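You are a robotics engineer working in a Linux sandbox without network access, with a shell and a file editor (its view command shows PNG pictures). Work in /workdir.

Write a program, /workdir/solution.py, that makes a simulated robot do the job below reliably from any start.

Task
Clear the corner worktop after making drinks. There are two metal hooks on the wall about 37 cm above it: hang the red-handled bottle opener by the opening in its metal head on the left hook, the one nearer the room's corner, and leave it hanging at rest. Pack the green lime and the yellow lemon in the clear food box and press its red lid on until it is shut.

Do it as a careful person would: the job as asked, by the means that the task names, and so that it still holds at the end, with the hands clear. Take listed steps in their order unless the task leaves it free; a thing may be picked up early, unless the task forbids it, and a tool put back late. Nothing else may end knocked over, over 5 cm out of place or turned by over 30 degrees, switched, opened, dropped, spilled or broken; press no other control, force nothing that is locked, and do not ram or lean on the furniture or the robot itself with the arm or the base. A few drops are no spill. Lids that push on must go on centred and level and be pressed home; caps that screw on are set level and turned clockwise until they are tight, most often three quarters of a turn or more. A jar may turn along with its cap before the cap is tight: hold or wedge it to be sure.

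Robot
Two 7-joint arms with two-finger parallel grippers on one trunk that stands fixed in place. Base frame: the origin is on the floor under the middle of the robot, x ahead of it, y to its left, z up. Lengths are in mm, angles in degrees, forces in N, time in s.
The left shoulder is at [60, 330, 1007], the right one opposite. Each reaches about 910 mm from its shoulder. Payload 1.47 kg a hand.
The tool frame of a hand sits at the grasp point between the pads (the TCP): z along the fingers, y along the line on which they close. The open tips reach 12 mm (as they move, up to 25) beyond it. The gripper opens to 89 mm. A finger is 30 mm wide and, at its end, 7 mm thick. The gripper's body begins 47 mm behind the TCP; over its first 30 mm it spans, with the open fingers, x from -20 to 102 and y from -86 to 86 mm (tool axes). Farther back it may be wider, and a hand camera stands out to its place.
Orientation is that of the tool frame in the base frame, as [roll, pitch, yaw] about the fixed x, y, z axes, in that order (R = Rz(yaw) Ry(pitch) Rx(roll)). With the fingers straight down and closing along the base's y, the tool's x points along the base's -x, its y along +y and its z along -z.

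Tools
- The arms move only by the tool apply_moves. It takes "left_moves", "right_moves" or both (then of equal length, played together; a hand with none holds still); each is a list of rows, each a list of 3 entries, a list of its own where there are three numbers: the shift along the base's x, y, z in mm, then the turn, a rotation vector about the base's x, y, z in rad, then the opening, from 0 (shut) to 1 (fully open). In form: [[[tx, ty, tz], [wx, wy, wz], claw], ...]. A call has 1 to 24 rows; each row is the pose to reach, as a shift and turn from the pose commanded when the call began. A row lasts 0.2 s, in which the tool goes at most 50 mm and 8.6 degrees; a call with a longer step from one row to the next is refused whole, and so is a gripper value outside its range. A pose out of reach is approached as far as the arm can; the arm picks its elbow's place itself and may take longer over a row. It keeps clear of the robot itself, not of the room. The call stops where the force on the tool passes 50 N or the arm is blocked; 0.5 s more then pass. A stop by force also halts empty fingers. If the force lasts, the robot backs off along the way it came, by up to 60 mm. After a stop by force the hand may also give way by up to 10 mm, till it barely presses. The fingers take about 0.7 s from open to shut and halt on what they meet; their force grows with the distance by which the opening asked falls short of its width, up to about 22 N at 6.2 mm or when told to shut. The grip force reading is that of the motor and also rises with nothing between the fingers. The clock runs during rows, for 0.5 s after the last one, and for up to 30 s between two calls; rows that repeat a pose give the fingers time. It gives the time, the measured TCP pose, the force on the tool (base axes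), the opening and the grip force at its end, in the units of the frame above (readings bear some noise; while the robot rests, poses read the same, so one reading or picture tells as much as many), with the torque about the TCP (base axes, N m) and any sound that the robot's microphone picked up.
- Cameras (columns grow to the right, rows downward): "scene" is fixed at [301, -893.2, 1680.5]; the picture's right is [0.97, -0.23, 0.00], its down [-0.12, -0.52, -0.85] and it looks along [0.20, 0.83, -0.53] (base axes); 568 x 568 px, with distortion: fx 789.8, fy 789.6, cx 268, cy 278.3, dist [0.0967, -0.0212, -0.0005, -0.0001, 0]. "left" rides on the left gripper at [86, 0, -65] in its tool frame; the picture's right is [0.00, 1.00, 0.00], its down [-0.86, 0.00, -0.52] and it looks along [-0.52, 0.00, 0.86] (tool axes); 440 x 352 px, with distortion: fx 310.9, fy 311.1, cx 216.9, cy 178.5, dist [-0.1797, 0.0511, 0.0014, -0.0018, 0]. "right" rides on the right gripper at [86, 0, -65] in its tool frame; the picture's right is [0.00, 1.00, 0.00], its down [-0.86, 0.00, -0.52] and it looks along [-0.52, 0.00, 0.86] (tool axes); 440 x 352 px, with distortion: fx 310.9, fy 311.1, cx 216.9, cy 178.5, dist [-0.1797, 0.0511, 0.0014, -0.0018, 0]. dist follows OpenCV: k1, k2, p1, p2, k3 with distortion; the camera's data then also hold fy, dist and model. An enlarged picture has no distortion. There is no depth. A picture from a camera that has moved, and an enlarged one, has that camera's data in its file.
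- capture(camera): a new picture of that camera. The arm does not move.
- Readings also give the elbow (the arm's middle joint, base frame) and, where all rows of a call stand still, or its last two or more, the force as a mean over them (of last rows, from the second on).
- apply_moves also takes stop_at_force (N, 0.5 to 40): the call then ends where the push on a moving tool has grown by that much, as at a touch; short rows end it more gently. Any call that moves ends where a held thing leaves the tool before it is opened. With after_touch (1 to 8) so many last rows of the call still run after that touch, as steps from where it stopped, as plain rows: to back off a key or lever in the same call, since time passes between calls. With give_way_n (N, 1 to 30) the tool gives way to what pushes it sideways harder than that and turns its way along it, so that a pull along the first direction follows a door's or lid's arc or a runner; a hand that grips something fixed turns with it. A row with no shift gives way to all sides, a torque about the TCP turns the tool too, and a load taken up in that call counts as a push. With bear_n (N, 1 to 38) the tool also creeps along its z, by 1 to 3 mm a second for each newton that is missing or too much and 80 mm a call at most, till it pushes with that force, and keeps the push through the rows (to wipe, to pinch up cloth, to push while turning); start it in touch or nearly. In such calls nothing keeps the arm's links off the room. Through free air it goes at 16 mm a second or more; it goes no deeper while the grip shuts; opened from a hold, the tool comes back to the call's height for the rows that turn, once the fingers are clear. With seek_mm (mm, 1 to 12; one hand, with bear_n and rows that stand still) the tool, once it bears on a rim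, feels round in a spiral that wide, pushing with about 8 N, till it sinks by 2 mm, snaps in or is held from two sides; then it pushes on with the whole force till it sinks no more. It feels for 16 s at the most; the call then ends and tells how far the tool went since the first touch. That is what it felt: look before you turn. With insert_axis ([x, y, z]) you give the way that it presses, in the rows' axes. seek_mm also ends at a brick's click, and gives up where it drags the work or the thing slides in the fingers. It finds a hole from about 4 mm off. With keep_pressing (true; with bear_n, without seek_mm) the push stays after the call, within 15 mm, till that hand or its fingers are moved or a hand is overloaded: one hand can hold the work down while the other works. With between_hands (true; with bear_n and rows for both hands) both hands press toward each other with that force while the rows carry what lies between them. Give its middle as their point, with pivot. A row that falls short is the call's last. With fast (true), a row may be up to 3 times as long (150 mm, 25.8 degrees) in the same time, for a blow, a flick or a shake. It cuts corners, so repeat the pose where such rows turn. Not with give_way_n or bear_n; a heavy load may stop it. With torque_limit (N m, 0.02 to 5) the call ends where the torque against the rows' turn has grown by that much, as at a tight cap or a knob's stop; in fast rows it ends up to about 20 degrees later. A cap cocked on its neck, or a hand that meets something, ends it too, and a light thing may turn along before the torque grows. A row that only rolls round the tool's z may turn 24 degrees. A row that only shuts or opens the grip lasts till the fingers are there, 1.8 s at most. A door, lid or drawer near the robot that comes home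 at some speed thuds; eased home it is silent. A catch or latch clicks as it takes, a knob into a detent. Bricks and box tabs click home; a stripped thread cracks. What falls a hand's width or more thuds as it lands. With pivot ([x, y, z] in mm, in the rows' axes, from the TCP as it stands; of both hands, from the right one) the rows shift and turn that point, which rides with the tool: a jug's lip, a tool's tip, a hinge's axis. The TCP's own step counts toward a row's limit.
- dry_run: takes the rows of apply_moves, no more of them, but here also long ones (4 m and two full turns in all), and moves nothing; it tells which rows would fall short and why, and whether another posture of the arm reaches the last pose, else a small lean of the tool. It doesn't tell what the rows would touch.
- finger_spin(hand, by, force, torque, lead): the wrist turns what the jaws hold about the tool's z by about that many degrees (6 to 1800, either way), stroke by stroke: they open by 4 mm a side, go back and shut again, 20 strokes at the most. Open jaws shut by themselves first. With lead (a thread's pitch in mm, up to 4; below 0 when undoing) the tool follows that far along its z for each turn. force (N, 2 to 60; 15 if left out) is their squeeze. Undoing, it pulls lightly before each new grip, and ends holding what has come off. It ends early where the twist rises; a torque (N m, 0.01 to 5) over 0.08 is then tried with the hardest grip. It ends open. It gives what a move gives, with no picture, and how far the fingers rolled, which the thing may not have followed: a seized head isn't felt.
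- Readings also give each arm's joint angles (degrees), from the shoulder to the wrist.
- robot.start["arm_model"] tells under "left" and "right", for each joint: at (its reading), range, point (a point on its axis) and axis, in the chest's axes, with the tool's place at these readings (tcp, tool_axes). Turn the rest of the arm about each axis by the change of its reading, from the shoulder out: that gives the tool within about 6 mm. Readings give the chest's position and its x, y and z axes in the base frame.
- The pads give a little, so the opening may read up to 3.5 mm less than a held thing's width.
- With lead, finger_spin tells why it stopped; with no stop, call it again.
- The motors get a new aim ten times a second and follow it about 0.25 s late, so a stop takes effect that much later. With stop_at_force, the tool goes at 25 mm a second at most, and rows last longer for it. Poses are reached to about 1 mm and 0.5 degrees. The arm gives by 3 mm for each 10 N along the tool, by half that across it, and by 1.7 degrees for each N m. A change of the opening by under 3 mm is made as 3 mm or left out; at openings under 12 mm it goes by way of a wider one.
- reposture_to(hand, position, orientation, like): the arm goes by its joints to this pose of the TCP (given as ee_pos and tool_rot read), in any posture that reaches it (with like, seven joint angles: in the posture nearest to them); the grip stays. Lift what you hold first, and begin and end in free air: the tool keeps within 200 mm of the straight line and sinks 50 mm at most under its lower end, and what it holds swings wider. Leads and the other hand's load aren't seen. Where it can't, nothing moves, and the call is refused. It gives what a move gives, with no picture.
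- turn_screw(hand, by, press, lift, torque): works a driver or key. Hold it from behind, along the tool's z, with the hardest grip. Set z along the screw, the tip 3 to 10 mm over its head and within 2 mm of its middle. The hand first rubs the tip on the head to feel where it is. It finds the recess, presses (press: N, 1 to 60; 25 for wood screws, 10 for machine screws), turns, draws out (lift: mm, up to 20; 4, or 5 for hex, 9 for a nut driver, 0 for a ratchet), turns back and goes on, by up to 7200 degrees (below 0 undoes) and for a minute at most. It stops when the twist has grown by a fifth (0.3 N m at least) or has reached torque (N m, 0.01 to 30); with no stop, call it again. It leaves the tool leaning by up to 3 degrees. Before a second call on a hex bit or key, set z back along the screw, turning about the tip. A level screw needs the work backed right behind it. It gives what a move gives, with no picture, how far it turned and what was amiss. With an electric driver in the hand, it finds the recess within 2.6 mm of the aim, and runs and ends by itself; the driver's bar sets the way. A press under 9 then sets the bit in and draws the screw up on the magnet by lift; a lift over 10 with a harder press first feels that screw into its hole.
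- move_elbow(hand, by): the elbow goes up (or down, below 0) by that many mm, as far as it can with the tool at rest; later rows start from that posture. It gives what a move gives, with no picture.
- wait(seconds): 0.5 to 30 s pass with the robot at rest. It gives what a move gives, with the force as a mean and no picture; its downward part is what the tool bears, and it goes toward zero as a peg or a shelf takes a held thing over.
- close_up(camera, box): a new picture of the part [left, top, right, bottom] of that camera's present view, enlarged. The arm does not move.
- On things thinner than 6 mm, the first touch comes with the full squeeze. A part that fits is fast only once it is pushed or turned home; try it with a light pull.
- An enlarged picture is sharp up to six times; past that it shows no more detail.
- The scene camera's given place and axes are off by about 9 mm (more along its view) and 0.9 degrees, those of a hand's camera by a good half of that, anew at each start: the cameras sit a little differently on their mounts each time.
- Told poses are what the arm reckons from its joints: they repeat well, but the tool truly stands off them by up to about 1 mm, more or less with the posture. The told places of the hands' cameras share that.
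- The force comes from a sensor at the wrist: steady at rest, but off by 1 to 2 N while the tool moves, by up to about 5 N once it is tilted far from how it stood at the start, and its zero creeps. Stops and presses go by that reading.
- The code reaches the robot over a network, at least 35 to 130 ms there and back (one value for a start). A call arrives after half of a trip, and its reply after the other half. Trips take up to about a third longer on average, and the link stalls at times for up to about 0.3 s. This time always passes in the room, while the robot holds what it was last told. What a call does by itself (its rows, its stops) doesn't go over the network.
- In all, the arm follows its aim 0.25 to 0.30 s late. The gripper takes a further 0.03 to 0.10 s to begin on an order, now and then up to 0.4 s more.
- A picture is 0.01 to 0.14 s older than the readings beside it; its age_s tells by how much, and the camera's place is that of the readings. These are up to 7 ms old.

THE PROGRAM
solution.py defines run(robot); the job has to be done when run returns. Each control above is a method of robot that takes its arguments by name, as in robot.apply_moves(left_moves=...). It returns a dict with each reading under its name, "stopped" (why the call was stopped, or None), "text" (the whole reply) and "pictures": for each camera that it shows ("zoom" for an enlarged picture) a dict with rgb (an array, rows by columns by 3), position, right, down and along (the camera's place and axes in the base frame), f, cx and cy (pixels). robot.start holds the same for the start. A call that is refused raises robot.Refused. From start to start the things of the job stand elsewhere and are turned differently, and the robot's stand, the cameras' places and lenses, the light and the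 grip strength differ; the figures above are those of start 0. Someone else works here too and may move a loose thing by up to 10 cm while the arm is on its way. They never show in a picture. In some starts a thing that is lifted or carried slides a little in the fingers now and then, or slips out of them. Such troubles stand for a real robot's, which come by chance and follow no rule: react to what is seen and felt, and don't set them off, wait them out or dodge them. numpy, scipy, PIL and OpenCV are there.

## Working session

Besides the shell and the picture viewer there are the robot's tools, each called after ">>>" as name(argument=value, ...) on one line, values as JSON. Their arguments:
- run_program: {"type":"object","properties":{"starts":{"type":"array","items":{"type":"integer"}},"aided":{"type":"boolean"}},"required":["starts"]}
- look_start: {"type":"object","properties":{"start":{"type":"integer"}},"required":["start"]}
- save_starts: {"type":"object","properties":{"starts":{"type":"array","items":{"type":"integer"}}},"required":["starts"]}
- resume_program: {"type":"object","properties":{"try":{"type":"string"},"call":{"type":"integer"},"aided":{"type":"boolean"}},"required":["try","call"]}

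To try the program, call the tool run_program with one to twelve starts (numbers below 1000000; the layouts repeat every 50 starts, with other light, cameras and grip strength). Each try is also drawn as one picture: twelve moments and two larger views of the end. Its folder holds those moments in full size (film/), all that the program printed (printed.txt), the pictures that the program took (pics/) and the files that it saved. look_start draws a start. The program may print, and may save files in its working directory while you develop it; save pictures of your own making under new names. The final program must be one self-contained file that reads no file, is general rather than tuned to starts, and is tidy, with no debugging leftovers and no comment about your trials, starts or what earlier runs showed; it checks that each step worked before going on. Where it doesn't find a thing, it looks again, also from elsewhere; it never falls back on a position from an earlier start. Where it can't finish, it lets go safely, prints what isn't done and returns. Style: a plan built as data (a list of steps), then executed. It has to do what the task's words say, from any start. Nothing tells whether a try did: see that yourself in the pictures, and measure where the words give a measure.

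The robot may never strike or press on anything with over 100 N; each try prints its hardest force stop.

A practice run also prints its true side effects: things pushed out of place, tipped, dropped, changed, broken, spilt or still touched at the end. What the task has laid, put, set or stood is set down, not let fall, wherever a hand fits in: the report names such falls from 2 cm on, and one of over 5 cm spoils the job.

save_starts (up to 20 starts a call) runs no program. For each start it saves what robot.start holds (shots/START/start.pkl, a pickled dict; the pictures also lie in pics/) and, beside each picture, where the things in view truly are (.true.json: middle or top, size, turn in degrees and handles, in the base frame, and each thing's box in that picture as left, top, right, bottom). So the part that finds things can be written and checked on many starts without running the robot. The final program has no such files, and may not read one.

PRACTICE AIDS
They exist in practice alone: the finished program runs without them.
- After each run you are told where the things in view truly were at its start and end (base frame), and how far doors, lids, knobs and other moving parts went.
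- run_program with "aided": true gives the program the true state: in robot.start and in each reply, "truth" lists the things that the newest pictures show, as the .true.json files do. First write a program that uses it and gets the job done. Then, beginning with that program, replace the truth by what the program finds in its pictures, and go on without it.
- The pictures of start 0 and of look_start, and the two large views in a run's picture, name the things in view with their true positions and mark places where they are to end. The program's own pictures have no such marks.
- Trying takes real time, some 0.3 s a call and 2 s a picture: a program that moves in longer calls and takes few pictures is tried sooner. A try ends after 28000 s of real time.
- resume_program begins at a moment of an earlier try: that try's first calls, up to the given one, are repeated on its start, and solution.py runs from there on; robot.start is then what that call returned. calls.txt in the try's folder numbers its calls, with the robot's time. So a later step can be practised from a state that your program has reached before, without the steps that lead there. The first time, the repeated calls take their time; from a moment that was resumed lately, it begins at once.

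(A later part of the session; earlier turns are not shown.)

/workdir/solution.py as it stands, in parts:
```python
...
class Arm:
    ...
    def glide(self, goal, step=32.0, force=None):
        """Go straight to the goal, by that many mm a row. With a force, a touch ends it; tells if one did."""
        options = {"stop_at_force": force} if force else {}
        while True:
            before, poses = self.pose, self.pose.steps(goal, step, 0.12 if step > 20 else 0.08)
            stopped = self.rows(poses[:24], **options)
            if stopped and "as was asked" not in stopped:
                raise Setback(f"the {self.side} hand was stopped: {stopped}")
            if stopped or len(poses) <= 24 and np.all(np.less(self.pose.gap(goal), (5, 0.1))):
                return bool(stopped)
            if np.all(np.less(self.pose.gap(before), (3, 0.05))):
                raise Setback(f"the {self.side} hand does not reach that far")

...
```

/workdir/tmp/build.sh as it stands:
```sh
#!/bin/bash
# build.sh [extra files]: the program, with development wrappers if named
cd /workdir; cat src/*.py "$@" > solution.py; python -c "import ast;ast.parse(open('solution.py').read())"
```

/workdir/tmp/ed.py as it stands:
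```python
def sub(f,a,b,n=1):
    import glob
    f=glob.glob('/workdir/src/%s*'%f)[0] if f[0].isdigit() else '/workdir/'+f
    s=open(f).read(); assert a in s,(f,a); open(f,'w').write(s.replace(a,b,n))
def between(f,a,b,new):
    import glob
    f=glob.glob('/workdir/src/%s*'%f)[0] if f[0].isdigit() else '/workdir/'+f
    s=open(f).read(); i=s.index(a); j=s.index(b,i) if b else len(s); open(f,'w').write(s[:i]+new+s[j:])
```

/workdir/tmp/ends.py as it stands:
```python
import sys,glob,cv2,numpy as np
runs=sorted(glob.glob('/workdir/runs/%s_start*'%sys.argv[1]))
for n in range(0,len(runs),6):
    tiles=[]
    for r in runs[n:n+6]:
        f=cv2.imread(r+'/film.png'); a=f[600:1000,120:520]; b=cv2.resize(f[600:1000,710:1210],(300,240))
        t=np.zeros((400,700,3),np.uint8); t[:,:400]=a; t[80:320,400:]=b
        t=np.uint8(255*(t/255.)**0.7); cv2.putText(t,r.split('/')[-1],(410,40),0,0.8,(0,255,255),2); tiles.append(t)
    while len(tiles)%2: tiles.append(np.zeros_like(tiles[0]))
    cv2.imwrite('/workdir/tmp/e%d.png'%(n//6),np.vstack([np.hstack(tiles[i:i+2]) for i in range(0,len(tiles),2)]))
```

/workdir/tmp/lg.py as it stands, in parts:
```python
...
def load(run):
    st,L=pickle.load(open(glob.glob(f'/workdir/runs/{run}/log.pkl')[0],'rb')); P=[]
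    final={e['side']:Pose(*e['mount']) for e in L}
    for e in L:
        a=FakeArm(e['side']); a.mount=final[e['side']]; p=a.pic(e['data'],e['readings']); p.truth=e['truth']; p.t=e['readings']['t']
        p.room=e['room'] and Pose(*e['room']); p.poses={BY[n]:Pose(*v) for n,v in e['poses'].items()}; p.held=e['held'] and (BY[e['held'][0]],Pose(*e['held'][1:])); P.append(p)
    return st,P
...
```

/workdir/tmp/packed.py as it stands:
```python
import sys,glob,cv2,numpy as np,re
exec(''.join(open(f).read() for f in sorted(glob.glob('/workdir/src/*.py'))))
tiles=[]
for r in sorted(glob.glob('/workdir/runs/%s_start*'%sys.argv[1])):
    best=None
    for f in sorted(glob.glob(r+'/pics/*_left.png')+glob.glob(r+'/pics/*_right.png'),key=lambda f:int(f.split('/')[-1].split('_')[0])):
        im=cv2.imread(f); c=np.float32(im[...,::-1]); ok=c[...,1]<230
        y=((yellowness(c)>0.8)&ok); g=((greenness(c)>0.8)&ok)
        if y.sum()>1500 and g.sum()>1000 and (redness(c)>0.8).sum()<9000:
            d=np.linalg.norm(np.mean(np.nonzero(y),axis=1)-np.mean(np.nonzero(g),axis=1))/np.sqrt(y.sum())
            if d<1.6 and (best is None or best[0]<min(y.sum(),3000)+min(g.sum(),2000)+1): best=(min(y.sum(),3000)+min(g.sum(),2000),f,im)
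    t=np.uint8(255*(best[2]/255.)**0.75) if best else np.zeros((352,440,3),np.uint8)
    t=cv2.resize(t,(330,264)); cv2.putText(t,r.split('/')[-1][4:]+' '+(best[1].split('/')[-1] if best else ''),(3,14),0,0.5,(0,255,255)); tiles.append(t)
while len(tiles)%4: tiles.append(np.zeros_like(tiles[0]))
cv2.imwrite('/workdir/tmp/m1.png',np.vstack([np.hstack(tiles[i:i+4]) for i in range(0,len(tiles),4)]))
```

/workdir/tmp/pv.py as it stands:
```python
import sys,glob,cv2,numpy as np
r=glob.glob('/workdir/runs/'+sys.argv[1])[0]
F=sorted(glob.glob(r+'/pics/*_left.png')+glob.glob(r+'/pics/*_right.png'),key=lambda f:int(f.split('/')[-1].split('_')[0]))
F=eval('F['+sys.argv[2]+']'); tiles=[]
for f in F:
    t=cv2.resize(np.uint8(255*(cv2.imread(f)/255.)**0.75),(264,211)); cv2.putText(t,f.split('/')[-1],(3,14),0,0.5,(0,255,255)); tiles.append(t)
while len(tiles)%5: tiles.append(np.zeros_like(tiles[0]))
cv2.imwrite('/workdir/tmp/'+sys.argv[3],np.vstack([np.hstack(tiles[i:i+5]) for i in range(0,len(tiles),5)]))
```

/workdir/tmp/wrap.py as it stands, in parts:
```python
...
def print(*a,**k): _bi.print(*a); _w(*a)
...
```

>>> run_program(starts=[500,502,503,504,506,508,510,511,512,515,519,522])

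```text
start 500: the program ran to its end; ended at 354 s after 196 calls; force stops 0; side effects: none; picture: runs/059_start500/film.png
truly, at the start (base frame, mm): bottle opener middle [489.0, 364.0, 812.0], turned -20.0 degrees; lime middle [480.0, 230.0, 823.0], turned 0.0 degrees; food box middle [533.0, 42.0, 830.0], turned 36.0 degrees; lemon middle [798.0, -46.0, 828.0], turned -97.0 degrees; lid middle [509.0, -130.0, 813.0], turned 0.0 degrees
truly, at the end (base frame, mm): food box middle [533.0, 40.0, 830.0], turned 36.0 degrees

start 502: the program ran to its end; ended at 350 s after 199 calls; force stops 0; side effects: none; picture: runs/059_start502/film.png
truly, at the start (base frame, mm): bottle opener middle [522.0, 317.0, 812.0], turned 93.0 degrees; left corner hook top [803.0, 208.0, 1172.0], turned -90.0 degrees; lime middle [650.0, 301.0, 823.0], turned -179.0 degrees; food box middle [621.0, 164.0, 830.0], turned -162.0 degrees; lemon middle [596.0, 3.0, 828.0], turned 97.0 degrees; lid middle [459.0, -80.0, 813.0], turned 0.0 degrees
truly, at the end (base frame, mm): bottle opener middle [801.0, 207.0, 1108.0], turned -171.0 degrees; left corner hook top [803.0, 208.0, 1172.0], turned -90.0 degrees; lime middle [658.0, 167.0, 827.0], turned 98.0 degrees; food box middle [623.0, 162.0, 830.0], turned -163.0 degrees; lemon middle [601.0, 154.0, 833.0], turned 69.0 degrees; light switch middle [405.0, 490.0, 1236.0], turned to 6.0 degrees (shut -6.0, open 6.0)
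truly, parts that move: light switch turns from -6 (shut) to 6 (open) degrees: 6 at the start, 6 to 6 on the way, 6 at the end
Setback: the lid slipped out of the hand.

start 503: the program ran to its end; ended at 512 s after 298 calls; force stops 0; side effects: none; picture: runs/059_start503/film.png
truly, at the start (base frame, mm): bottle opener middle [762.0, 400.0, 812.0], turned -97.0 degrees; left corner hook top [853.0, 208.0, 1172.0], turned -90.0 degrees; lime middle [472.0, 384.0, 823.0], turned 176.0 degrees; food box middle [406.0, 116.0, 830.0], turned 108.0 degrees; lemon middle [741.0, 96.0, 828.0], turned -88.0 degrees
truly, at the end (base frame, mm): bottle opener middle [855.0, 209.0, 1108.0], turned 6.0 degrees; left corner hook top [853.0, 208.0, 1172.0], turned -90.0 degrees; food box middle [407.0, 113.0, 830.0], turned 108.0 degrees; light switch middle [455.0, 490.0, 1236.0], turned to 6.0 degrees (shut -6.0, open 6.0)
truly, parts that move: left pan cupboard door turns from 0 (shut) to 88 (open) degrees: 0 at the start, 0 to 0 on the way, 0 at the end; light switch turns from -6 (shut) to 6 (open) degrees: 6 at the start, 6 to 6 on the way, 6 at the end
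Setback: the left hand was stopped: stopped in row 1 (left hand): the held thing left the tool; the commanded pose is now the measured one.
Setback: the bottle opener slipped out of the hand.
Setback: the bottle opener slipped out of the hand.
Setback: the left hand was stopped: stopped in row 1 (left hand): the held thing left the tool; the commanded pose is now the measured one.

start 504: the program ran to its end; ended at 304 s after 163 calls; force stops 0; side effects: none; picture: runs/059_start504/film.png
truly, at the start (base frame, mm): bottle opener middle [522.0, 378.0, 812.0], turned -162.0 degrees; left corner hook top [803.0, 208.0, 1172.0], turned -90.0 degrees; lime middle [430.0, 280.0, 823.0], turned 0.0 degrees; food box middle [398.0, 134.0, 830.0], turned -152.0 degrees; lemon middle [685.0, 87.0, 828.0], turned -96.0 degrees
truly, at the end (base frame, mm): bottle opener middle [794.0, 207.0, 1110.0], turned -172.0 degrees; left corner hook top [803.0, 208.0, 1172.0], turned -90.0 degrees; food box middle [397.0, 136.0, 830.0], turned -153.0 degrees; light switch middle [405.0, 490.0, 1236.0], turned to 6.0 degrees (shut -6.0, open 6.0)
truly, parts that move: left pan cupboard door turns from 0 (shut) to 88 (open) degrees: 0 at the start, 0 to 0 on the way, 0 at the end; light switch turns from -6 (shut) to 6 (open) degrees: 6 at the start, 6 to 6 on the way, 6 at the end

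start 506: the program ran to its end; ended at 360 s after 203 calls; force stops 0; side effects: none; picture: runs/059_start506/film.png
truly, at the start (base frame, mm): bottle opener middle [481.0, 247.0, 812.0], turned 29.0 degrees; left corner hook top [853.0, 208.0, 1172.0], turned -90.0 degrees; lime middle [392.0, 352.0, 823.0], turned 88.0 degrees; food box middle [506.0, 79.0, 830.0], turned -62.0 degrees; lemon middle [733.0, 150.0, 828.0], turned -96.0 degrees; light switch middle [455.0, 490.0, 1236.0], turned to 6.0 degrees (shut -6.0, open 6.0)
truly, at the end (base frame, mm): bottle opener middle [847.0, 208.0, 1109.0], turned 148.0 degrees; left corner hook top [853.0, 208.0, 1172.0], turned -90.0 degrees; food box middle [503.0, 76.0, 830.0], turned -63.0 degrees; lemon middle [496.0, 97.0, 833.0], turned 164.0 degrees; light switch middle [455.0, 490.0, 1236.0], turned to 6.0 degrees (shut -6.0, open 6.0)
truly, parts that move: light switch turns from -6 (shut) to 6 (open) degrees: 6 at the start, 6 to 6 on the way, 6 at the end; left pan cupboard door turns from 0 (shut) to 88 (open) degrees: 0 at the start, 0 to 0 on the way, 0 at the end
Setback: the lid slipped out of the hand.

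start 508: the program ran to its end; ended at 313 s after 165 calls; force stops 0; side effects: none; picture: runs/059_start508/film.png
truly, at the start (base frame, mm): bottle opener middle [679.0, 184.0, 812.0], turned -80.0 degrees; left corner hook top [853.0, 208.0, 1172.0], turned -90.0 degrees; lime middle [555.0, 218.0, 823.0], turned -99.0 degrees; food box middle [532.0, 89.0, 830.0], turned 179.0 degrees; lemon middle [779.0, 111.0, 828.0], turned 0.0 degrees; light switch middle [455.0, 490.0, 1236.0], turned to 6.0 degrees (shut -6.0, open 6.0); lid middle [509.0, -80.0, 813.0], turned 0.0 degrees
truly, at the end (base frame, mm): bottle opener middle [843.0, 208.0, 1110.0], turned 170.0 degrees; left corner hook top [853.0, 208.0, 1172.0], turned -90.0 degrees; food box middle [531.0, 86.0, 830.0], turned 179.0 degrees; light switch middle [455.0, 490.0, 1236.0], turned to 6.0 degrees (shut -6.0, open 6.0)
truly, parts that move: light switch turns from -6 (shut) to 6 (open) degrees: 6 at the start, 6 to 6 on the way, 6 at the end

start 510: the program ran to its end; ended at 549 s after 298 calls; force stops 0; side effects: none; picture: runs/059_start510/film.png
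truly, at the start (base frame, mm): bottle opener middle [665.0, 299.0, 812.0], turned -7.0 degrees; left corner hook top [853.0, 158.0, 1172.0], turned -90.0 degrees; lime middle [421.0, 209.0, 823.0], turned 94.0 degrees; food box middle [536.0, 30.0, 830.0], turned -150.0 degrees; lemon middle [797.0, -114.0, 828.0], turned -177.0 degrees
truly, at the end (base frame, mm): bottle opener middle [851.0, 158.0, 1108.0], turned 157.0 degrees; left corner hook top [853.0, 158.0, 1172.0], turned -90.0 degrees; food box middle [543.0, 27.0, 830.0], turned -147.0 degrees; light switch middle [455.0, 440.0, 1236.0], turned to 6.0 degrees (shut -6.0, open 6.0)
truly, parts that move: left pan cupboard door turns from 0 (shut) to 88 (open) degrees: 0 at the start, 0 to 0 on the way, 0 at the end; light switch turns from -6 (shut) to 6 (open) degrees: 6 at the start, 6 to 6 on the way, 6 at the end
Setback: the lid slipped out of the hand.
Setback: the fingers did not catch the lid.

start 511: the program ran to its end; ended at 355 s after 185 calls; force stops 0; side effects: none; picture: runs/059_start511/film.png
truly, at the start (base frame, mm): bottle opener middle [717.0, 211.0, 812.0], turned -29.0 degrees; left corner hook top [853.0, 158.0, 1172.0], turned -90.0 degrees; lime middle [380.0, 194.0, 823.0], turned -179.0 degrees; food box middle [453.0, 65.0, 830.0], turned 76.0 degrees; lemon middle [807.0, 6.0, 828.0], turned -6.0 degrees; light switch middle [455.0, 440.0, 1236.0], turned to 6.0 degrees (shut -6.0, open 6.0)
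truly, at the end (base frame, mm): bottle opener middle [847.0, 159.0, 1109.0], turned 134.0 degrees; left corner hook top [853.0, 158.0, 1172.0], turned -90.0 degrees; food box middle [452.0, 64.0, 830.0], turned 77.0 degrees; light switch middle [455.0, 440.0, 1236.0], turned to 6.0 degrees (shut -6.0, open 6.0)
truly, parts that move: light switch turns from -6 (shut) to 6 (open) degrees: 6 at the start, 6 to 6 on the way, 6 at the end; left pan cupboard door turns from 0 (shut) to 88 (open) degrees: 0 at the start, 0 to 0 on the way, 0 at the end

start 512: the program ran to its end; ended at 515 s after 287 calls; force stops 0; side effects: none; picture: runs/059_start512/film.png
truly, at the start (base frame, mm): bottle opener middle [718.0, 244.0, 812.0], turned -109.0 degrees; left corner hook top [853.0, 158.0, 1172.0], turned -90.0 degrees; lime middle [534.0, 198.0, 823.0], turned -96.0 degrees; food box middle [474.0, 82.0, 830.0], turned -178.0 degrees; lemon middle [693.0, -54.0, 828.0], turned -178.0 degrees; light switch middle [455.0, 440.0, 1236.0], turned to 6.0 degrees (shut -6.0, open 6.0)
truly, at the end (base frame, mm): bottle opener middle [851.0, 159.0, 1110.0], turned 18.0 degrees; left corner hook top [853.0, 158.0, 1172.0], turned -90.0 degrees; lime middle [502.0, 90.0, 827.0], turned -50.0 degrees; food box middle [473.0, 86.0, 830.0], turned -177.0 degrees; lemon middle [440.0, 82.0, 833.0], turned 130.0 degrees; light switch middle [455.0, 440.0, 1236.0], turned to 6.0 degrees (shut -6.0, open 6.0)
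truly, parts that move: light switch turns from -6 (shut) to 6 (open) degrees: 6 at the start, 6 to 6 on the way, 6 at the end
Setback: the bottle opener slipped out of the hand.
Setback: the bottle opener slipped out of the hand.
Setback: the bottle opener slipped out of the hand.
Setback: the lid slipped out of the hand.

start 515: the program ran to its end; ended at 338 s after 186 calls; force stops 0; side effects: none; picture: runs/059_start515/film.png
truly, at the start (base frame, mm): bottle opener middle [775.0, 362.0, 812.0], turned 52.0 degrees; left corner hook top [853.0, 158.0, 1172.0], turned -90.0 degrees; lime middle [606.0, 169.0, 823.0], turned -94.0 degrees; food box middle [506.0, 24.0, 830.0], turned 156.0 degrees; lemon middle [660.0, -66.0, 828.0], turned 1.0 degrees; lid middle [509.0, -130.0, 813.0], turned 0.0 degrees
truly, at the end (base frame, mm): bottle opener middle [843.0, 158.0, 1110.0], turned 168.0 degrees; left corner hook top [853.0, 158.0, 1172.0], turned -90.0 degrees; food box middle [504.0, 21.0, 830.0], turned 158.0 degrees; light switch middle [455.0, 440.0, 1236.0], turned to 6.0 degrees (shut -6.0, open 6.0)
truly, parts that move: light switch turns from -6 (shut) to 6 (open) degrees: 6 at the start, 6 to 6 on the way, 6 at the end

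start 519: the program ran to its end; ended at 316 s after 174 calls; force stops 0; side effects: none; picture: runs/059_start519/film.png
truly, at the start (base frame, mm): bottle opener middle [696.0, 143.0, 812.0], turned -128.0 degrees; left corner hook top [853.0, 158.0, 1172.0], turned -90.0 degrees; lime middle [507.0, 339.0, 823.0], turned -8.0 degrees; food box middle [458.0, 76.0, 830.0], turned -42.0 degrees; lemon middle [722.0, -68.0, 828.0], turned 90.0 degrees; light switch middle [455.0, 440.0, 1236.0], turned to 6.0 degrees (shut -6.0, open 6.0)
truly, at the end (base frame, mm): bottle opener middle [851.0, 158.0, 1108.0], turned 172.0 degrees; left corner hook top [853.0, 158.0, 1172.0], turned -90.0 degrees; lime middle [477.0, 55.0, 827.0], turned -124.0 degrees; food box middle [456.0, 72.0, 830.0], turned -42.0 degrees; lemon middle [435.0, 89.0, 833.0], turned 90.0 degrees; light switch middle [455.0, 440.0, 1236.0], turned to 6.0 degrees (shut -6.0, open 6.0)
truly, parts that move: light switch turns from -6 (shut) to 6 (open) degrees: 6 at the start, 6 to 6 on the way, 6 at the end

start 522: the program ran to its end; ended at 400 s after 219 calls; force stops 0; side effects: none; picture: runs/059_start522/film.png
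truly, at the start (base frame, mm): bottle opener middle [729.0, 146.0, 812.0], turned -72.0 degrees; left corner hook top [903.0, 158.0, 1172.0], turned -90.0 degrees; lime middle [611.0, 346.0, 823.0], turned -87.0 degrees; food box middle [526.0, 91.0, 830.0], turned 173.0 degrees; lemon middle [853.0, 3.0, 828.0], turned -2.0 degrees; light switch middle [505.0, 440.0, 1236.0], turned to 6.0 degrees (shut -6.0, open 6.0)
truly, at the end (base frame, mm): bottle opener middle [901.0, 157.0, 1108.0], turned -162.0 degrees; left corner hook top [903.0, 158.0, 1172.0], turned -90.0 degrees; lime middle [556.0, 85.0, 827.0], turned -106.0 degrees; food box middle [522.0, 89.0, 830.0], turned 172.0 degrees; lemon middle [498.0, 95.0, 832.0], turned -58.0 degrees; light switch middle [505.0, 440.0, 1236.0], turned to 6.0 degrees (shut -6.0, open 6.0)
truly, parts that move: light switch turns from -6 (shut) to 6 (open) degrees: 6 at the start, 6 to 6 on the way, 6 at the end; left pan cupboard door turns from 0 (shut) to 88 (open) degrees: 0 at the start, 0 to 0 on the way, 0 at the end
```

```bash
cd /workdir/tmp; export OMP_NUM_THREADS=1; python ends.py 059; python packed.py 059; cat ../runs/059*/printed.txt | grep -c "Not done"
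```

```text
0
```

View /workdir/tmp/e0.png

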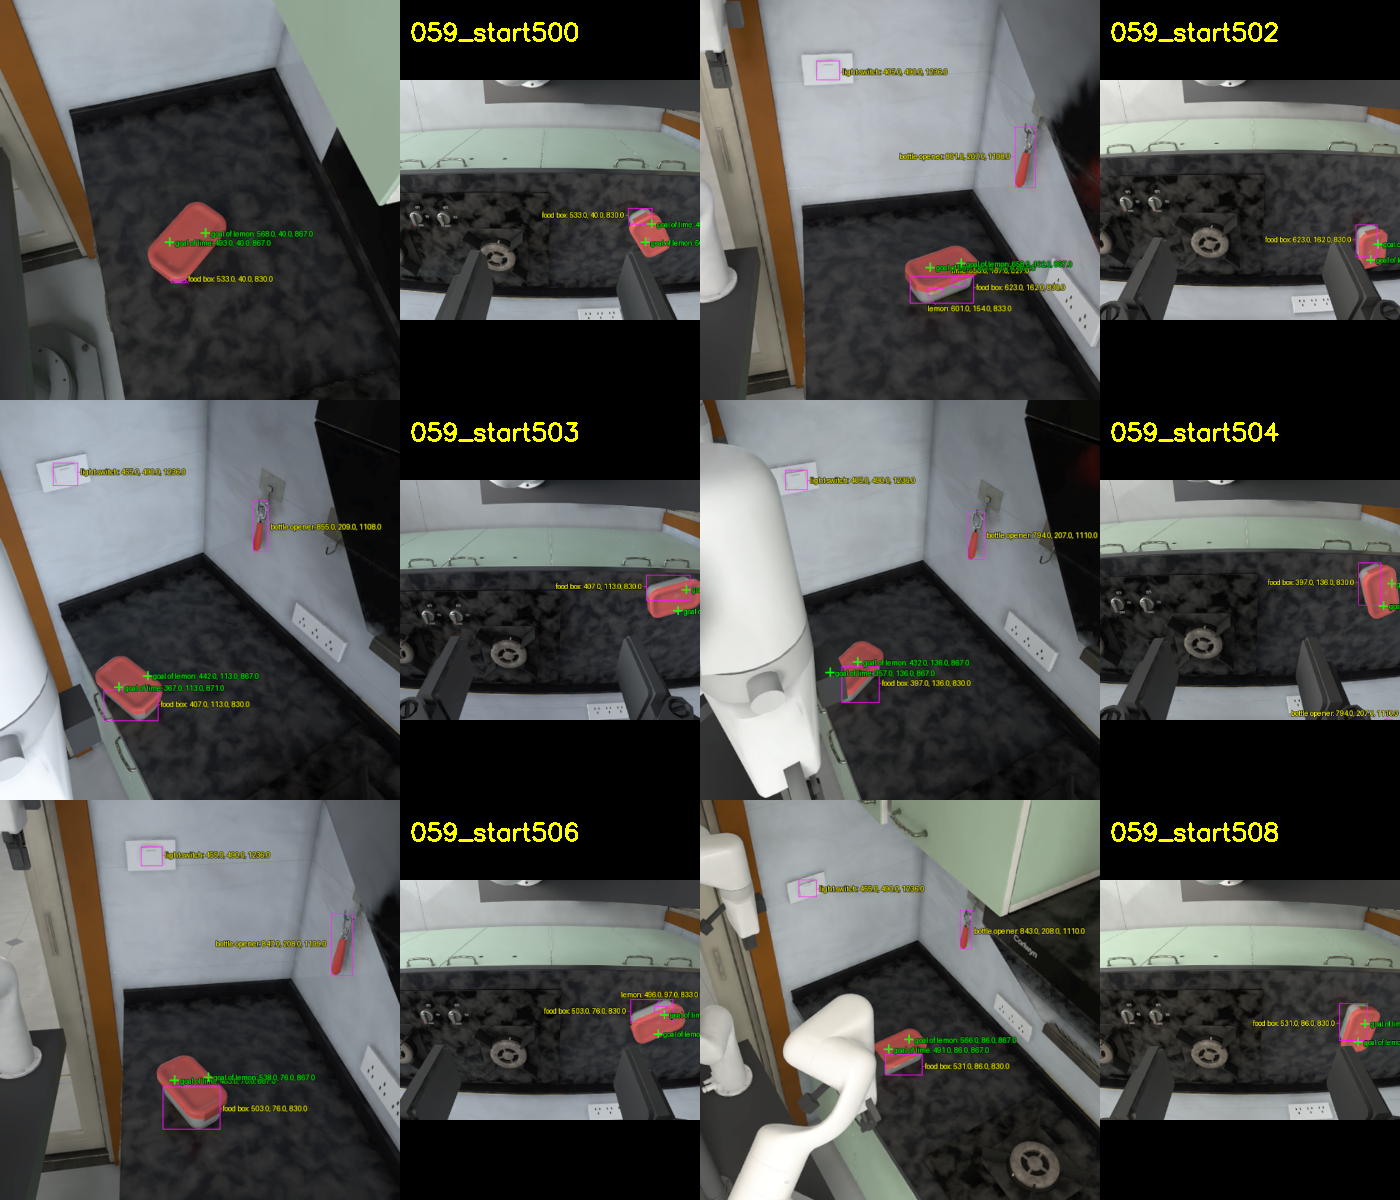

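View /workdir/tmp/e1.png

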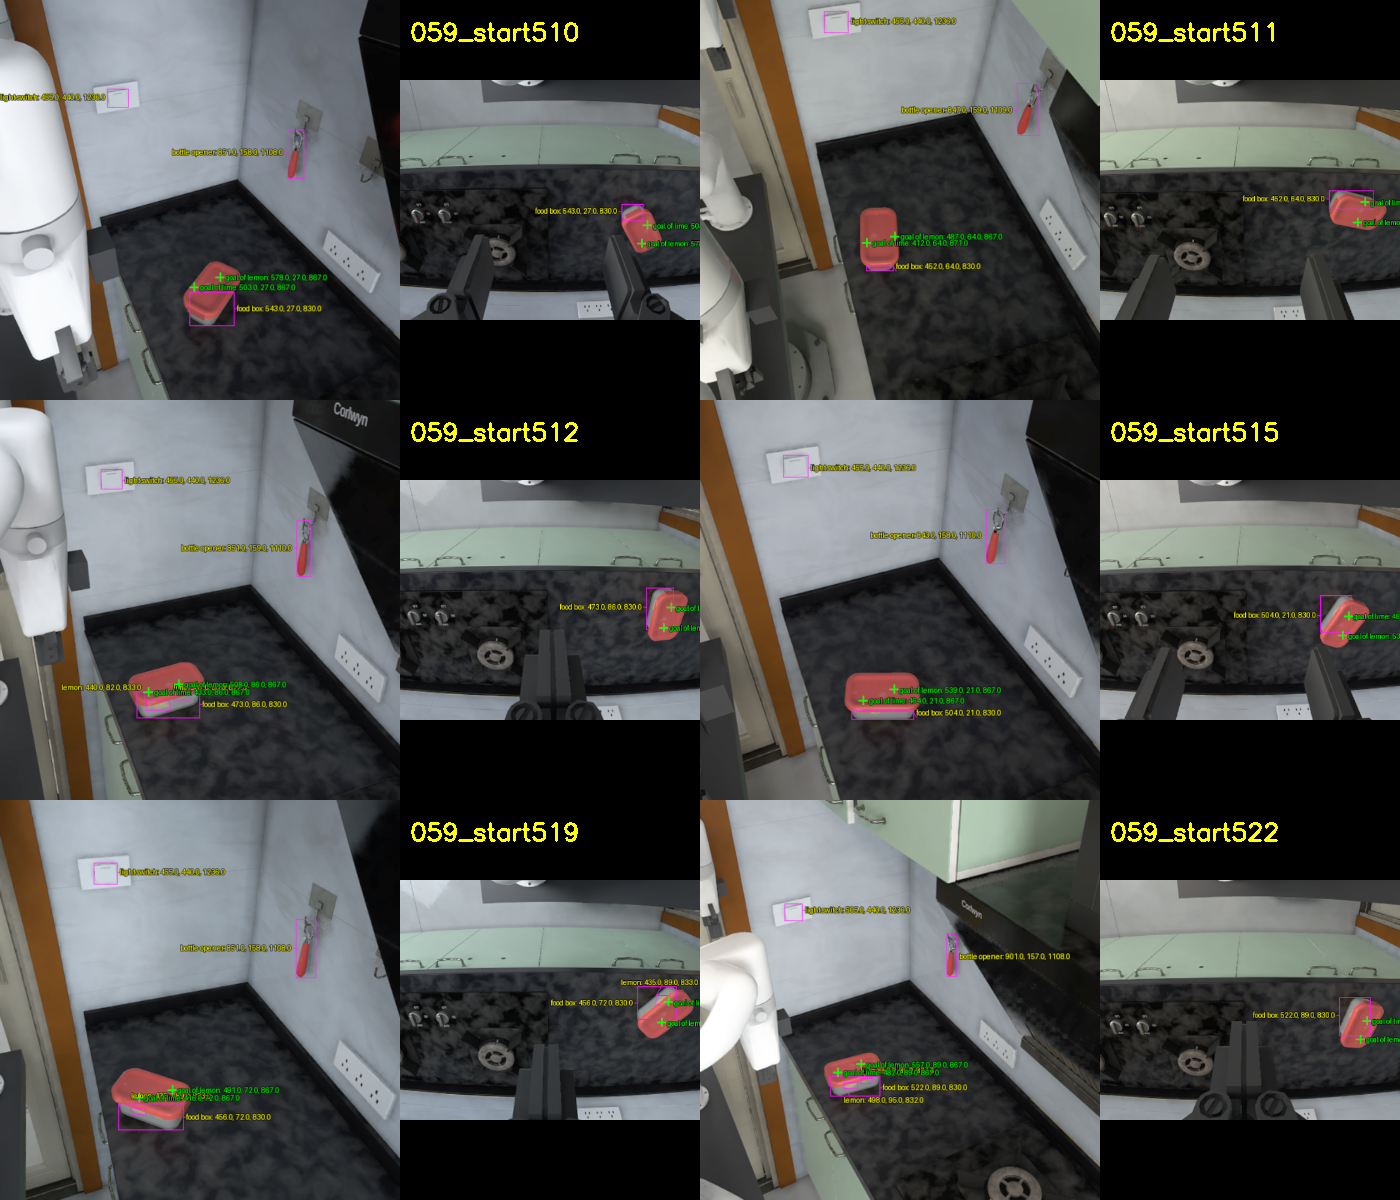

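View /workdir/tmp/m1.png

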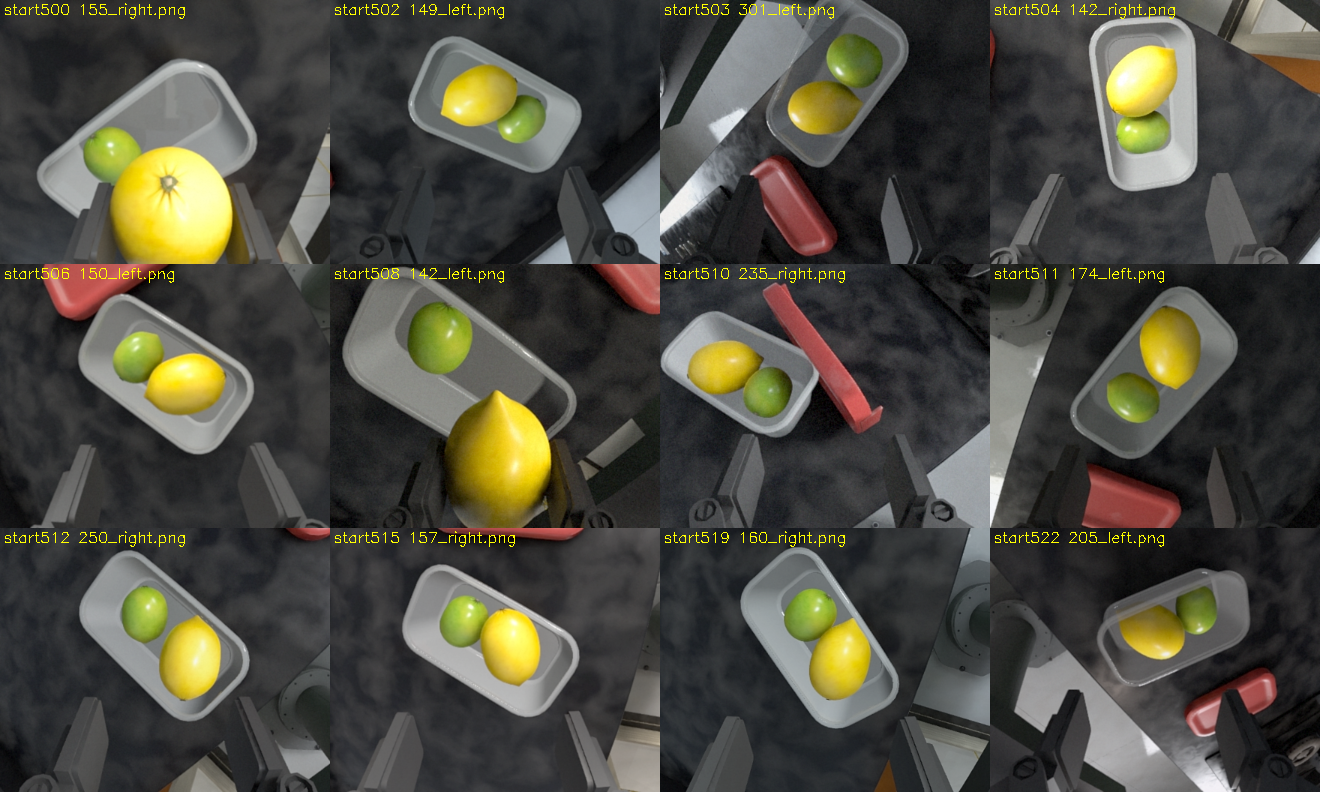

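```bash
cd /workdir/tmp; python pv.py 059_start500 7: m1.png; python pv.py 059_start508 -10: m2.png; python pv.py 059_start510 -30: m3.png; python - <<'E'
import cv2,numpy as np
cv2.imwrite('m1.png',np.vstack([cv2.imread('m1.png'),cv2.imread('m2.png')]))
E
```

```text
(no output)
```

View /workdir/tmp/m1.png

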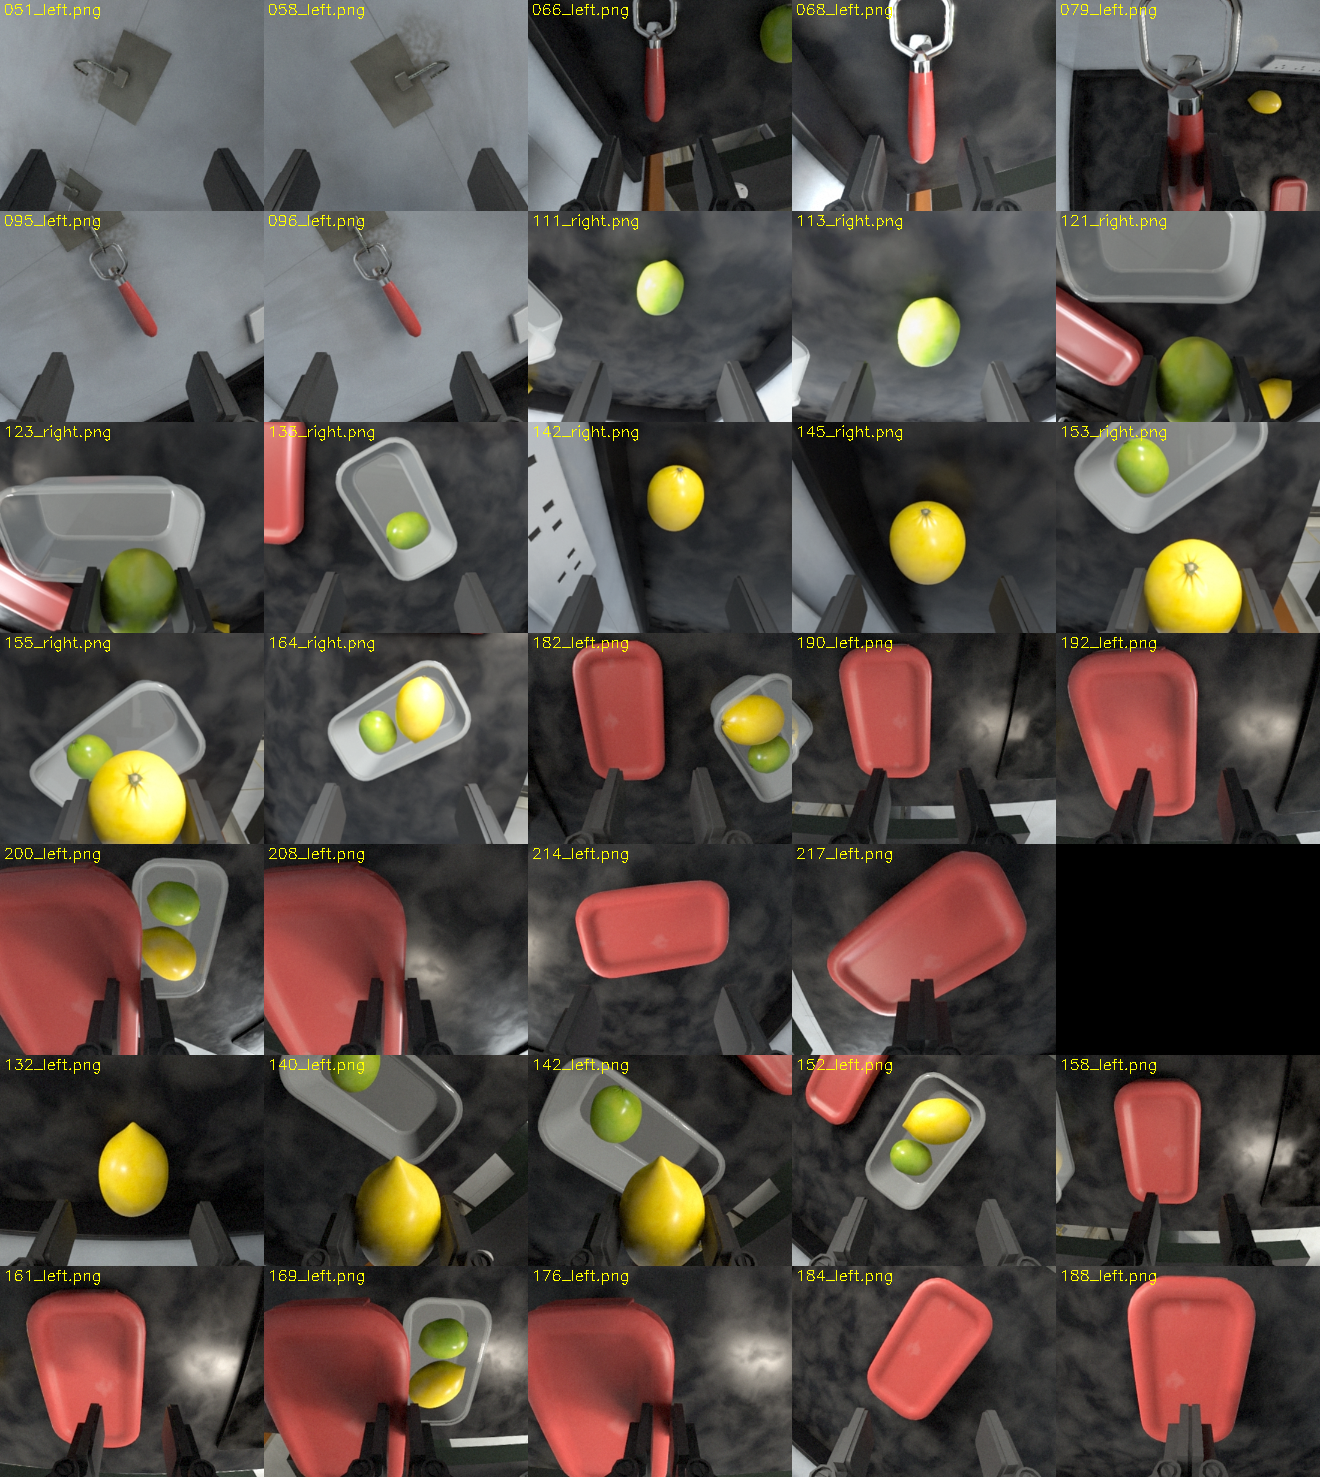

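View /workdir/tmp/m3.png

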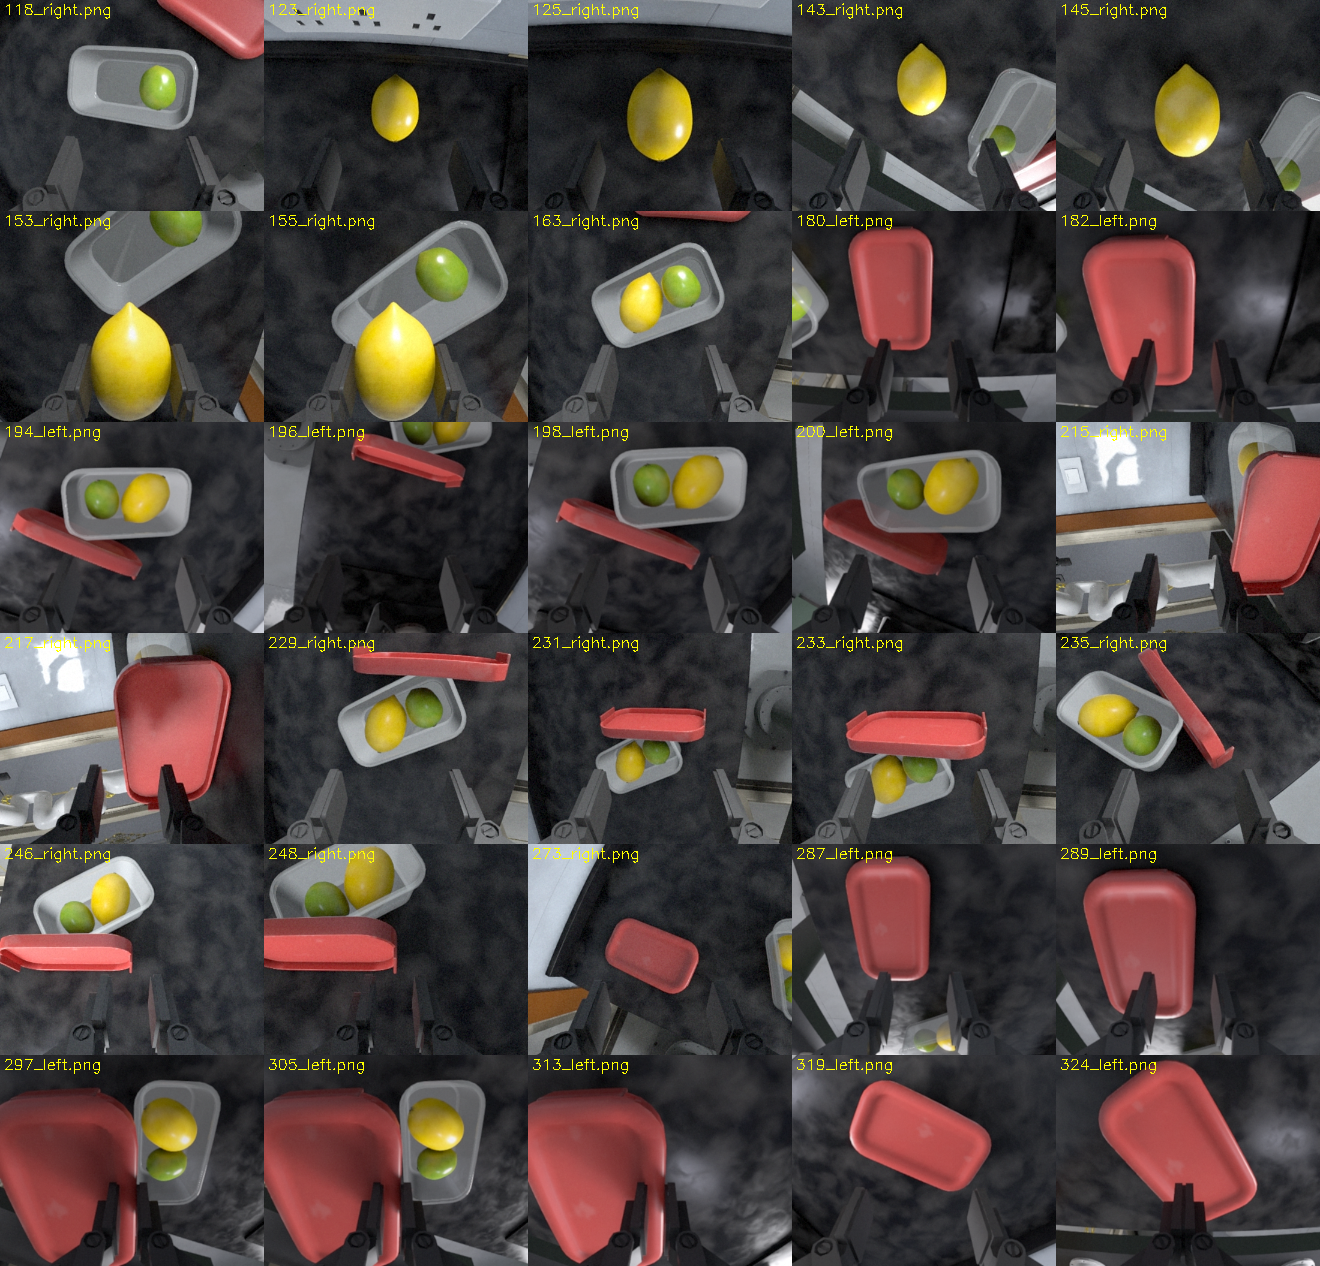

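```bash
cd /workdir/runs; grep -h "left the tool" 0[3-5]*/printed.txt | grep -oE "(apply_moves|reposture_to|Setback)[^(]*" | sed 's/row [0-9][0-9]*$/row N/' | sort | uniq -c | sort -rn | head -12; echo; grep -B3 -A2 "row 1 .*left the tool" 0[4-5][0-7]*/printed.txt | cut -c1-170 | head -50; echo; sed -n '36,150p' 059_start503/calls.txt | sed 's/ s apply_moves/ m/; s/ s reposture_to/ r/; s/ s capture/ C/' | tr '\n' ';'
```

```text
      3 Setback: the left hand was stopped: stopped in row 1 


36 57.4 r;37 59.0 r;38 60.7 r;39 62.3 r;40 63.9 r;41 64.3 C;42 66.4 m;43 67.6 r;44 69.0 r;45 70.3 r;46 71.6 r;47 72.1 C;48 76.0 m;49 76.5 C;50 78.0 m;51 82.0 m;52 83.6 m;53 85.3 m;54 86.0 m;55 88.6 r;56 90.3 r;57 92.0 r;58 93.6 r;59 95.2 r;60 96.8 r;61 98.6 m;62 99.1 C;63 100.5 r;64 102.0 r;65 102.5 C;66 104.1 r;67 104.6 C;68 105.8 r;69 107.8 r;70 108.2 C;71 112.0 m;72 113.1 r;73 114.8 r;74 116.4 r;75 117.9 r;76 119.3 r;77 120.8 r;78 121.3 C;79 125.1 m;80 125.6 C;81 127.0 m;82 130.9 m;83 132.3 m;84 133.7 m;85 134.5 m;86 136.8 m;87 138.8 m;88 140.6 m;89 141.1 C;90 142.9 r;91 144.6 r;92 146.3 r;93 147.9 r;94 149.6 r;95 151.2 r;96 151.7 C;97 153.5 r;98 154.6 r;99 155.0 C;100 156.3 r;101 157.6 r;102 158.1 C;103 160.9 m;104 161.9 r;105 163.6 r;106 165.3 r;107 167.0 r;108 168.6 r;109 169.1 C;110 172.9 m;111 173.4 C;112 174.8 m;113 178.8 m;114 180.4 m;115 181.9 m;116 182.7 m;117 185.3 m;118 187.9 m;119 189.7 m;120 190.2 C;121 192.1 r;122 193.7 r;123 195.4 r;124 197.1 r;125 198.7 r;126 200.4 r;127 200.8 C;128 203.3 r;129 203.7 C;130 205.4 r;131 205.8 C;132 209.5 m;133 210.8 r;134 212.3 r;135 213.8 r;136 215.3 r;137 216.7 r;138 218.1 r;139 218.6 C;140 222.5 m;141 222.9 C;142 224.3 m;143 228.3 m;144 229.7 m;145 231.4 m;146 232.0 m;147 234.4 m;148 236.8 m;149 238.8 m;150 239.3 C;
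```

```bash
cd /workdir/runs; grep -h "left the" 05[2-7]*/printed.txt | cut -c8-110 | sed 's/row [0-9]*/row N/' | sort | uniq -c | sort -rn | head; echo; grep -h -B2 -A2 "left the" 05[2-7]*/printed.txt | cut -c1-150 | head -60; grep -n "def call" -A16 ../tmp/wrap.py | cut -c1-200 | head -40
```

```text
(no output)
```

```bash
cd /workdir/tmp; cat d; ls ../runs/057_start314; for r in ../runs/05[2-7]*; do ./d $(basename $r) 2>/dev/null | grep -B1 -A2 "left the" | cut -c1-140 | sed "s/^/$(basename $r | cut -c1-12) /"; done > left.txt; grep "left the" left.txt | grep -oE "(apply_moves|reposture_to|Setback)[^(]*" | sort | uniq -c | sort -rn | head -20; grep -B2 -A2 "in row 1 " left.txt | head -60
```

```text
#!/bin/bash
# d RUN [from-pattern]: compact dev log
f=/workdir/runs/$1/dev.txt
awk -v p="${2:-STEP hang}" '$0~p{on=1} on' $f | grep -v "^ *\[\|bear 20\|bear 30" | cut -c1-${W:-150}
calls.txt
dev.txt
film
film.png
log.pkl
pics
printed.txt
solution.py
states.pkl
trace.pkl
     14 apply_moves stopped in row 4 
      5 apply_moves stopped in row 6 
      4 apply_moves stopped in row 7 
      4 apply_moves stopped in row 5 
      3 apply_moves stopped in row 9 
      2 reposture_to stopped 
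      1 apply_moves stopped in row 8 
      1 apply_moves stopped in row 10 
      1 apply_moves stopped in row 1 
056_start255  184.2 #17 inspect bottle opener 0.79 (array([783.3, 150.8, 809.1]), 'tilt 3', 'err [-1.7 -5.2 2.1] -0°')
056_start272   88.8 #8 bottle opener seen 0.88/0.89 [728.6 147. 809.1] moved 1 err [-0.4 1. -2.9] -0°
056_start272  100.6 ! apply_moves stopped in row 1 (left hand): the held thing left the tool; the commanded pose is now the measured one thud
056_start272 Setback: the bottle opener slipped out of the hand.
056_start272  117.0 #10 lemon seen 0.87/0.97 [852.4 4.8 828.1] moved 6 err [-0.6 1.8 0.1] -1°
```

```bash
cd /workdir/tmp; python - <<'E'
import pickle,numpy as np
T=pickle.load(open('../runs/057_start338/trace.pkl','rb'))
print(type(T),len(T)); 
for e in T[174:186]: print(str(e)[:420].replace('\n',' '))
E
```

```text
<class 'list'> 168
```

```bash
cd /workdir/tmp; python - <<'E'
import pickle,numpy as np
np.set_printoptions(precision=2,suppress=True,linewidth=200)
T=pickle.load(open('../runs/057_start338/trace.pkl','rb'))
for e in T[-27:-14]: print(str(e)[:330].replace('\n',' '))
E
```

```text
(168, 'apply_moves', 'right', array([ 0.53,  0.51,  0.14,  1.49,  0.21,  0.97, -1.87]), array([ 0.55,  0.22,  0.11,  1.99,  0.51,  0.46, -1.31]), None, None, 297.2, 24.0, False)
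(169, 'apply_moves', 'right', array([ 0.55,  0.22,  0.11,  1.99,  0.51,  0.46, -1.31]), array([ 0.86,  0.07, -0.19,  2.3 ,  0.02,  0.05,  0.02]), None, None, 299.5, 24.0, False)
(170, 'apply_moves', 'right', array([ 0.86,  0.07, -0.19,  2.3 ,  0.02,  0.05,  0.02]), array([ 0.86,  0.07, -0.19,  2.3 ,  0.02,  0.05,  0.02]), None, None, 301.2, 70.0, False)
(172, 'apply_moves', 'right', array([ 0.86,  0.07, -0.19,  2.3 ,  0.02,  0.05,  0.02]), array([ 0.86,  0.07, -0.19,  2.3 ,  0.02,  0.05,  0.02]), None, None, 303.6, 0.0, False)
(173, 'apply_moves', 'right', array([ 0.86,  0.07, -0.19,  2.3 ,  0.02,  0.05,  0.02]), array([ 0.76,  0.79, -0.17,  0.97,  0.12,  1.38, -0.17]), None, None, 305.9, 0.0, False)
(175, 'apply_moves', 'right', array([ 0.76,  0.79, -0.17,  0.97,  0.12,  1.38, -0.17]), array([ 0.76,  0.8 , -0.16,  1.1 ,  0.12,  1.25, -0.17]), None, None, 312.1, 0.0, True)
(176, 'apply_moves', 'right', array([ 0.76,  0.8 , -0.16,  1.1 ,  0.12,  1.25, -0.17]), array([ 0.76,  0.8 , -0.16,  1.11,  0.12,  1.24, -0.17]), None, "stopped in row 4 (right hand): the force on the tool changed by as much as was asked; the commanded pose now lies on the row's line, as far along as the tool got", 313.5, 0.0, T
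(177, 'apply_moves', 'right', array([ 0.76,  0.8 , -0.16,  1.11,  0.12,  1.24, -0.17]), array([ 0.76,  0.8 , -0.16,  1.1 ,  0.12,  1.24, -0.17]), None, "stopped in row 3 (right hand): the force on the tool changed by as much as was asked; the commanded pose now lies on the row's line, as far along as the tool got", 314.8, 0.0, T
(178, 'apply_moves', 'right', array([ 0.76,  0.8 , -0.16,  1.1 ,  0.12,  1.24, -0.17]), array([ 0.76,  0.81, -0.16,  1.09,  0.12,  1.24, -0.17]), None, None, 317.8, 0.0, False)
(179, 'apply_moves', 'right', array([ 0.76,  0.81, -0.16,  1.09,  0.12,  1.24, -0.17]), array([ 0.76,  0.81, -0.16,  1.09,  0.12,  1.24, -0.17]), None, None, 320.8, 0.0, False)
(180, 'apply_moves', 'right', array([ 0.76,  0.81, -0.16,  1.09,  0.12,  1.24, -0.17]), array([ 0.76,  0.81, -0.15,  1.09,  0.12,  1.25, -0.18]), None, None, 322.9, 0.0, False)
(181, 'apply_moves', 'right', array([ 0.76,  0.81, -0.15,  1.09,  0.12,  1.25, -0.18]), array([ 0.74,  0.81, -0.15,  0.87,  0.1 ,  1.48, -0.16]), None, None, 325.0, 0.0, False)
(182, 'apply_moves', 'right', array([ 0.74,  0.81, -0.15,  0.87,  0.1 ,  1.48, -0.16]), array([ 1.02,  0.62, -0.39,  1.24,  0.06,  1.18,  1.04]), None, None, 327.9, 0.0, False)
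```

```bash
cd /workdir/tmp; python - <<'E'
from ed import *
sub('40','''            if stopped and "as was asked" not in stopped:
''','''            if stopped and "left the tool" in stopped:      # a loss that the opening has already given away
                continue
            if stopped and "as was asked" not in stopped:
''')
E
./build.sh; cd ..; awk 'length>120' solution.py; diff old/final_1.py solution.py; cp solution.py old/final_2.py
```

```text
555a556,557
>             if stopped and "left the tool" in stopped:      # a loss that the opening has already given away
>                 continue
```

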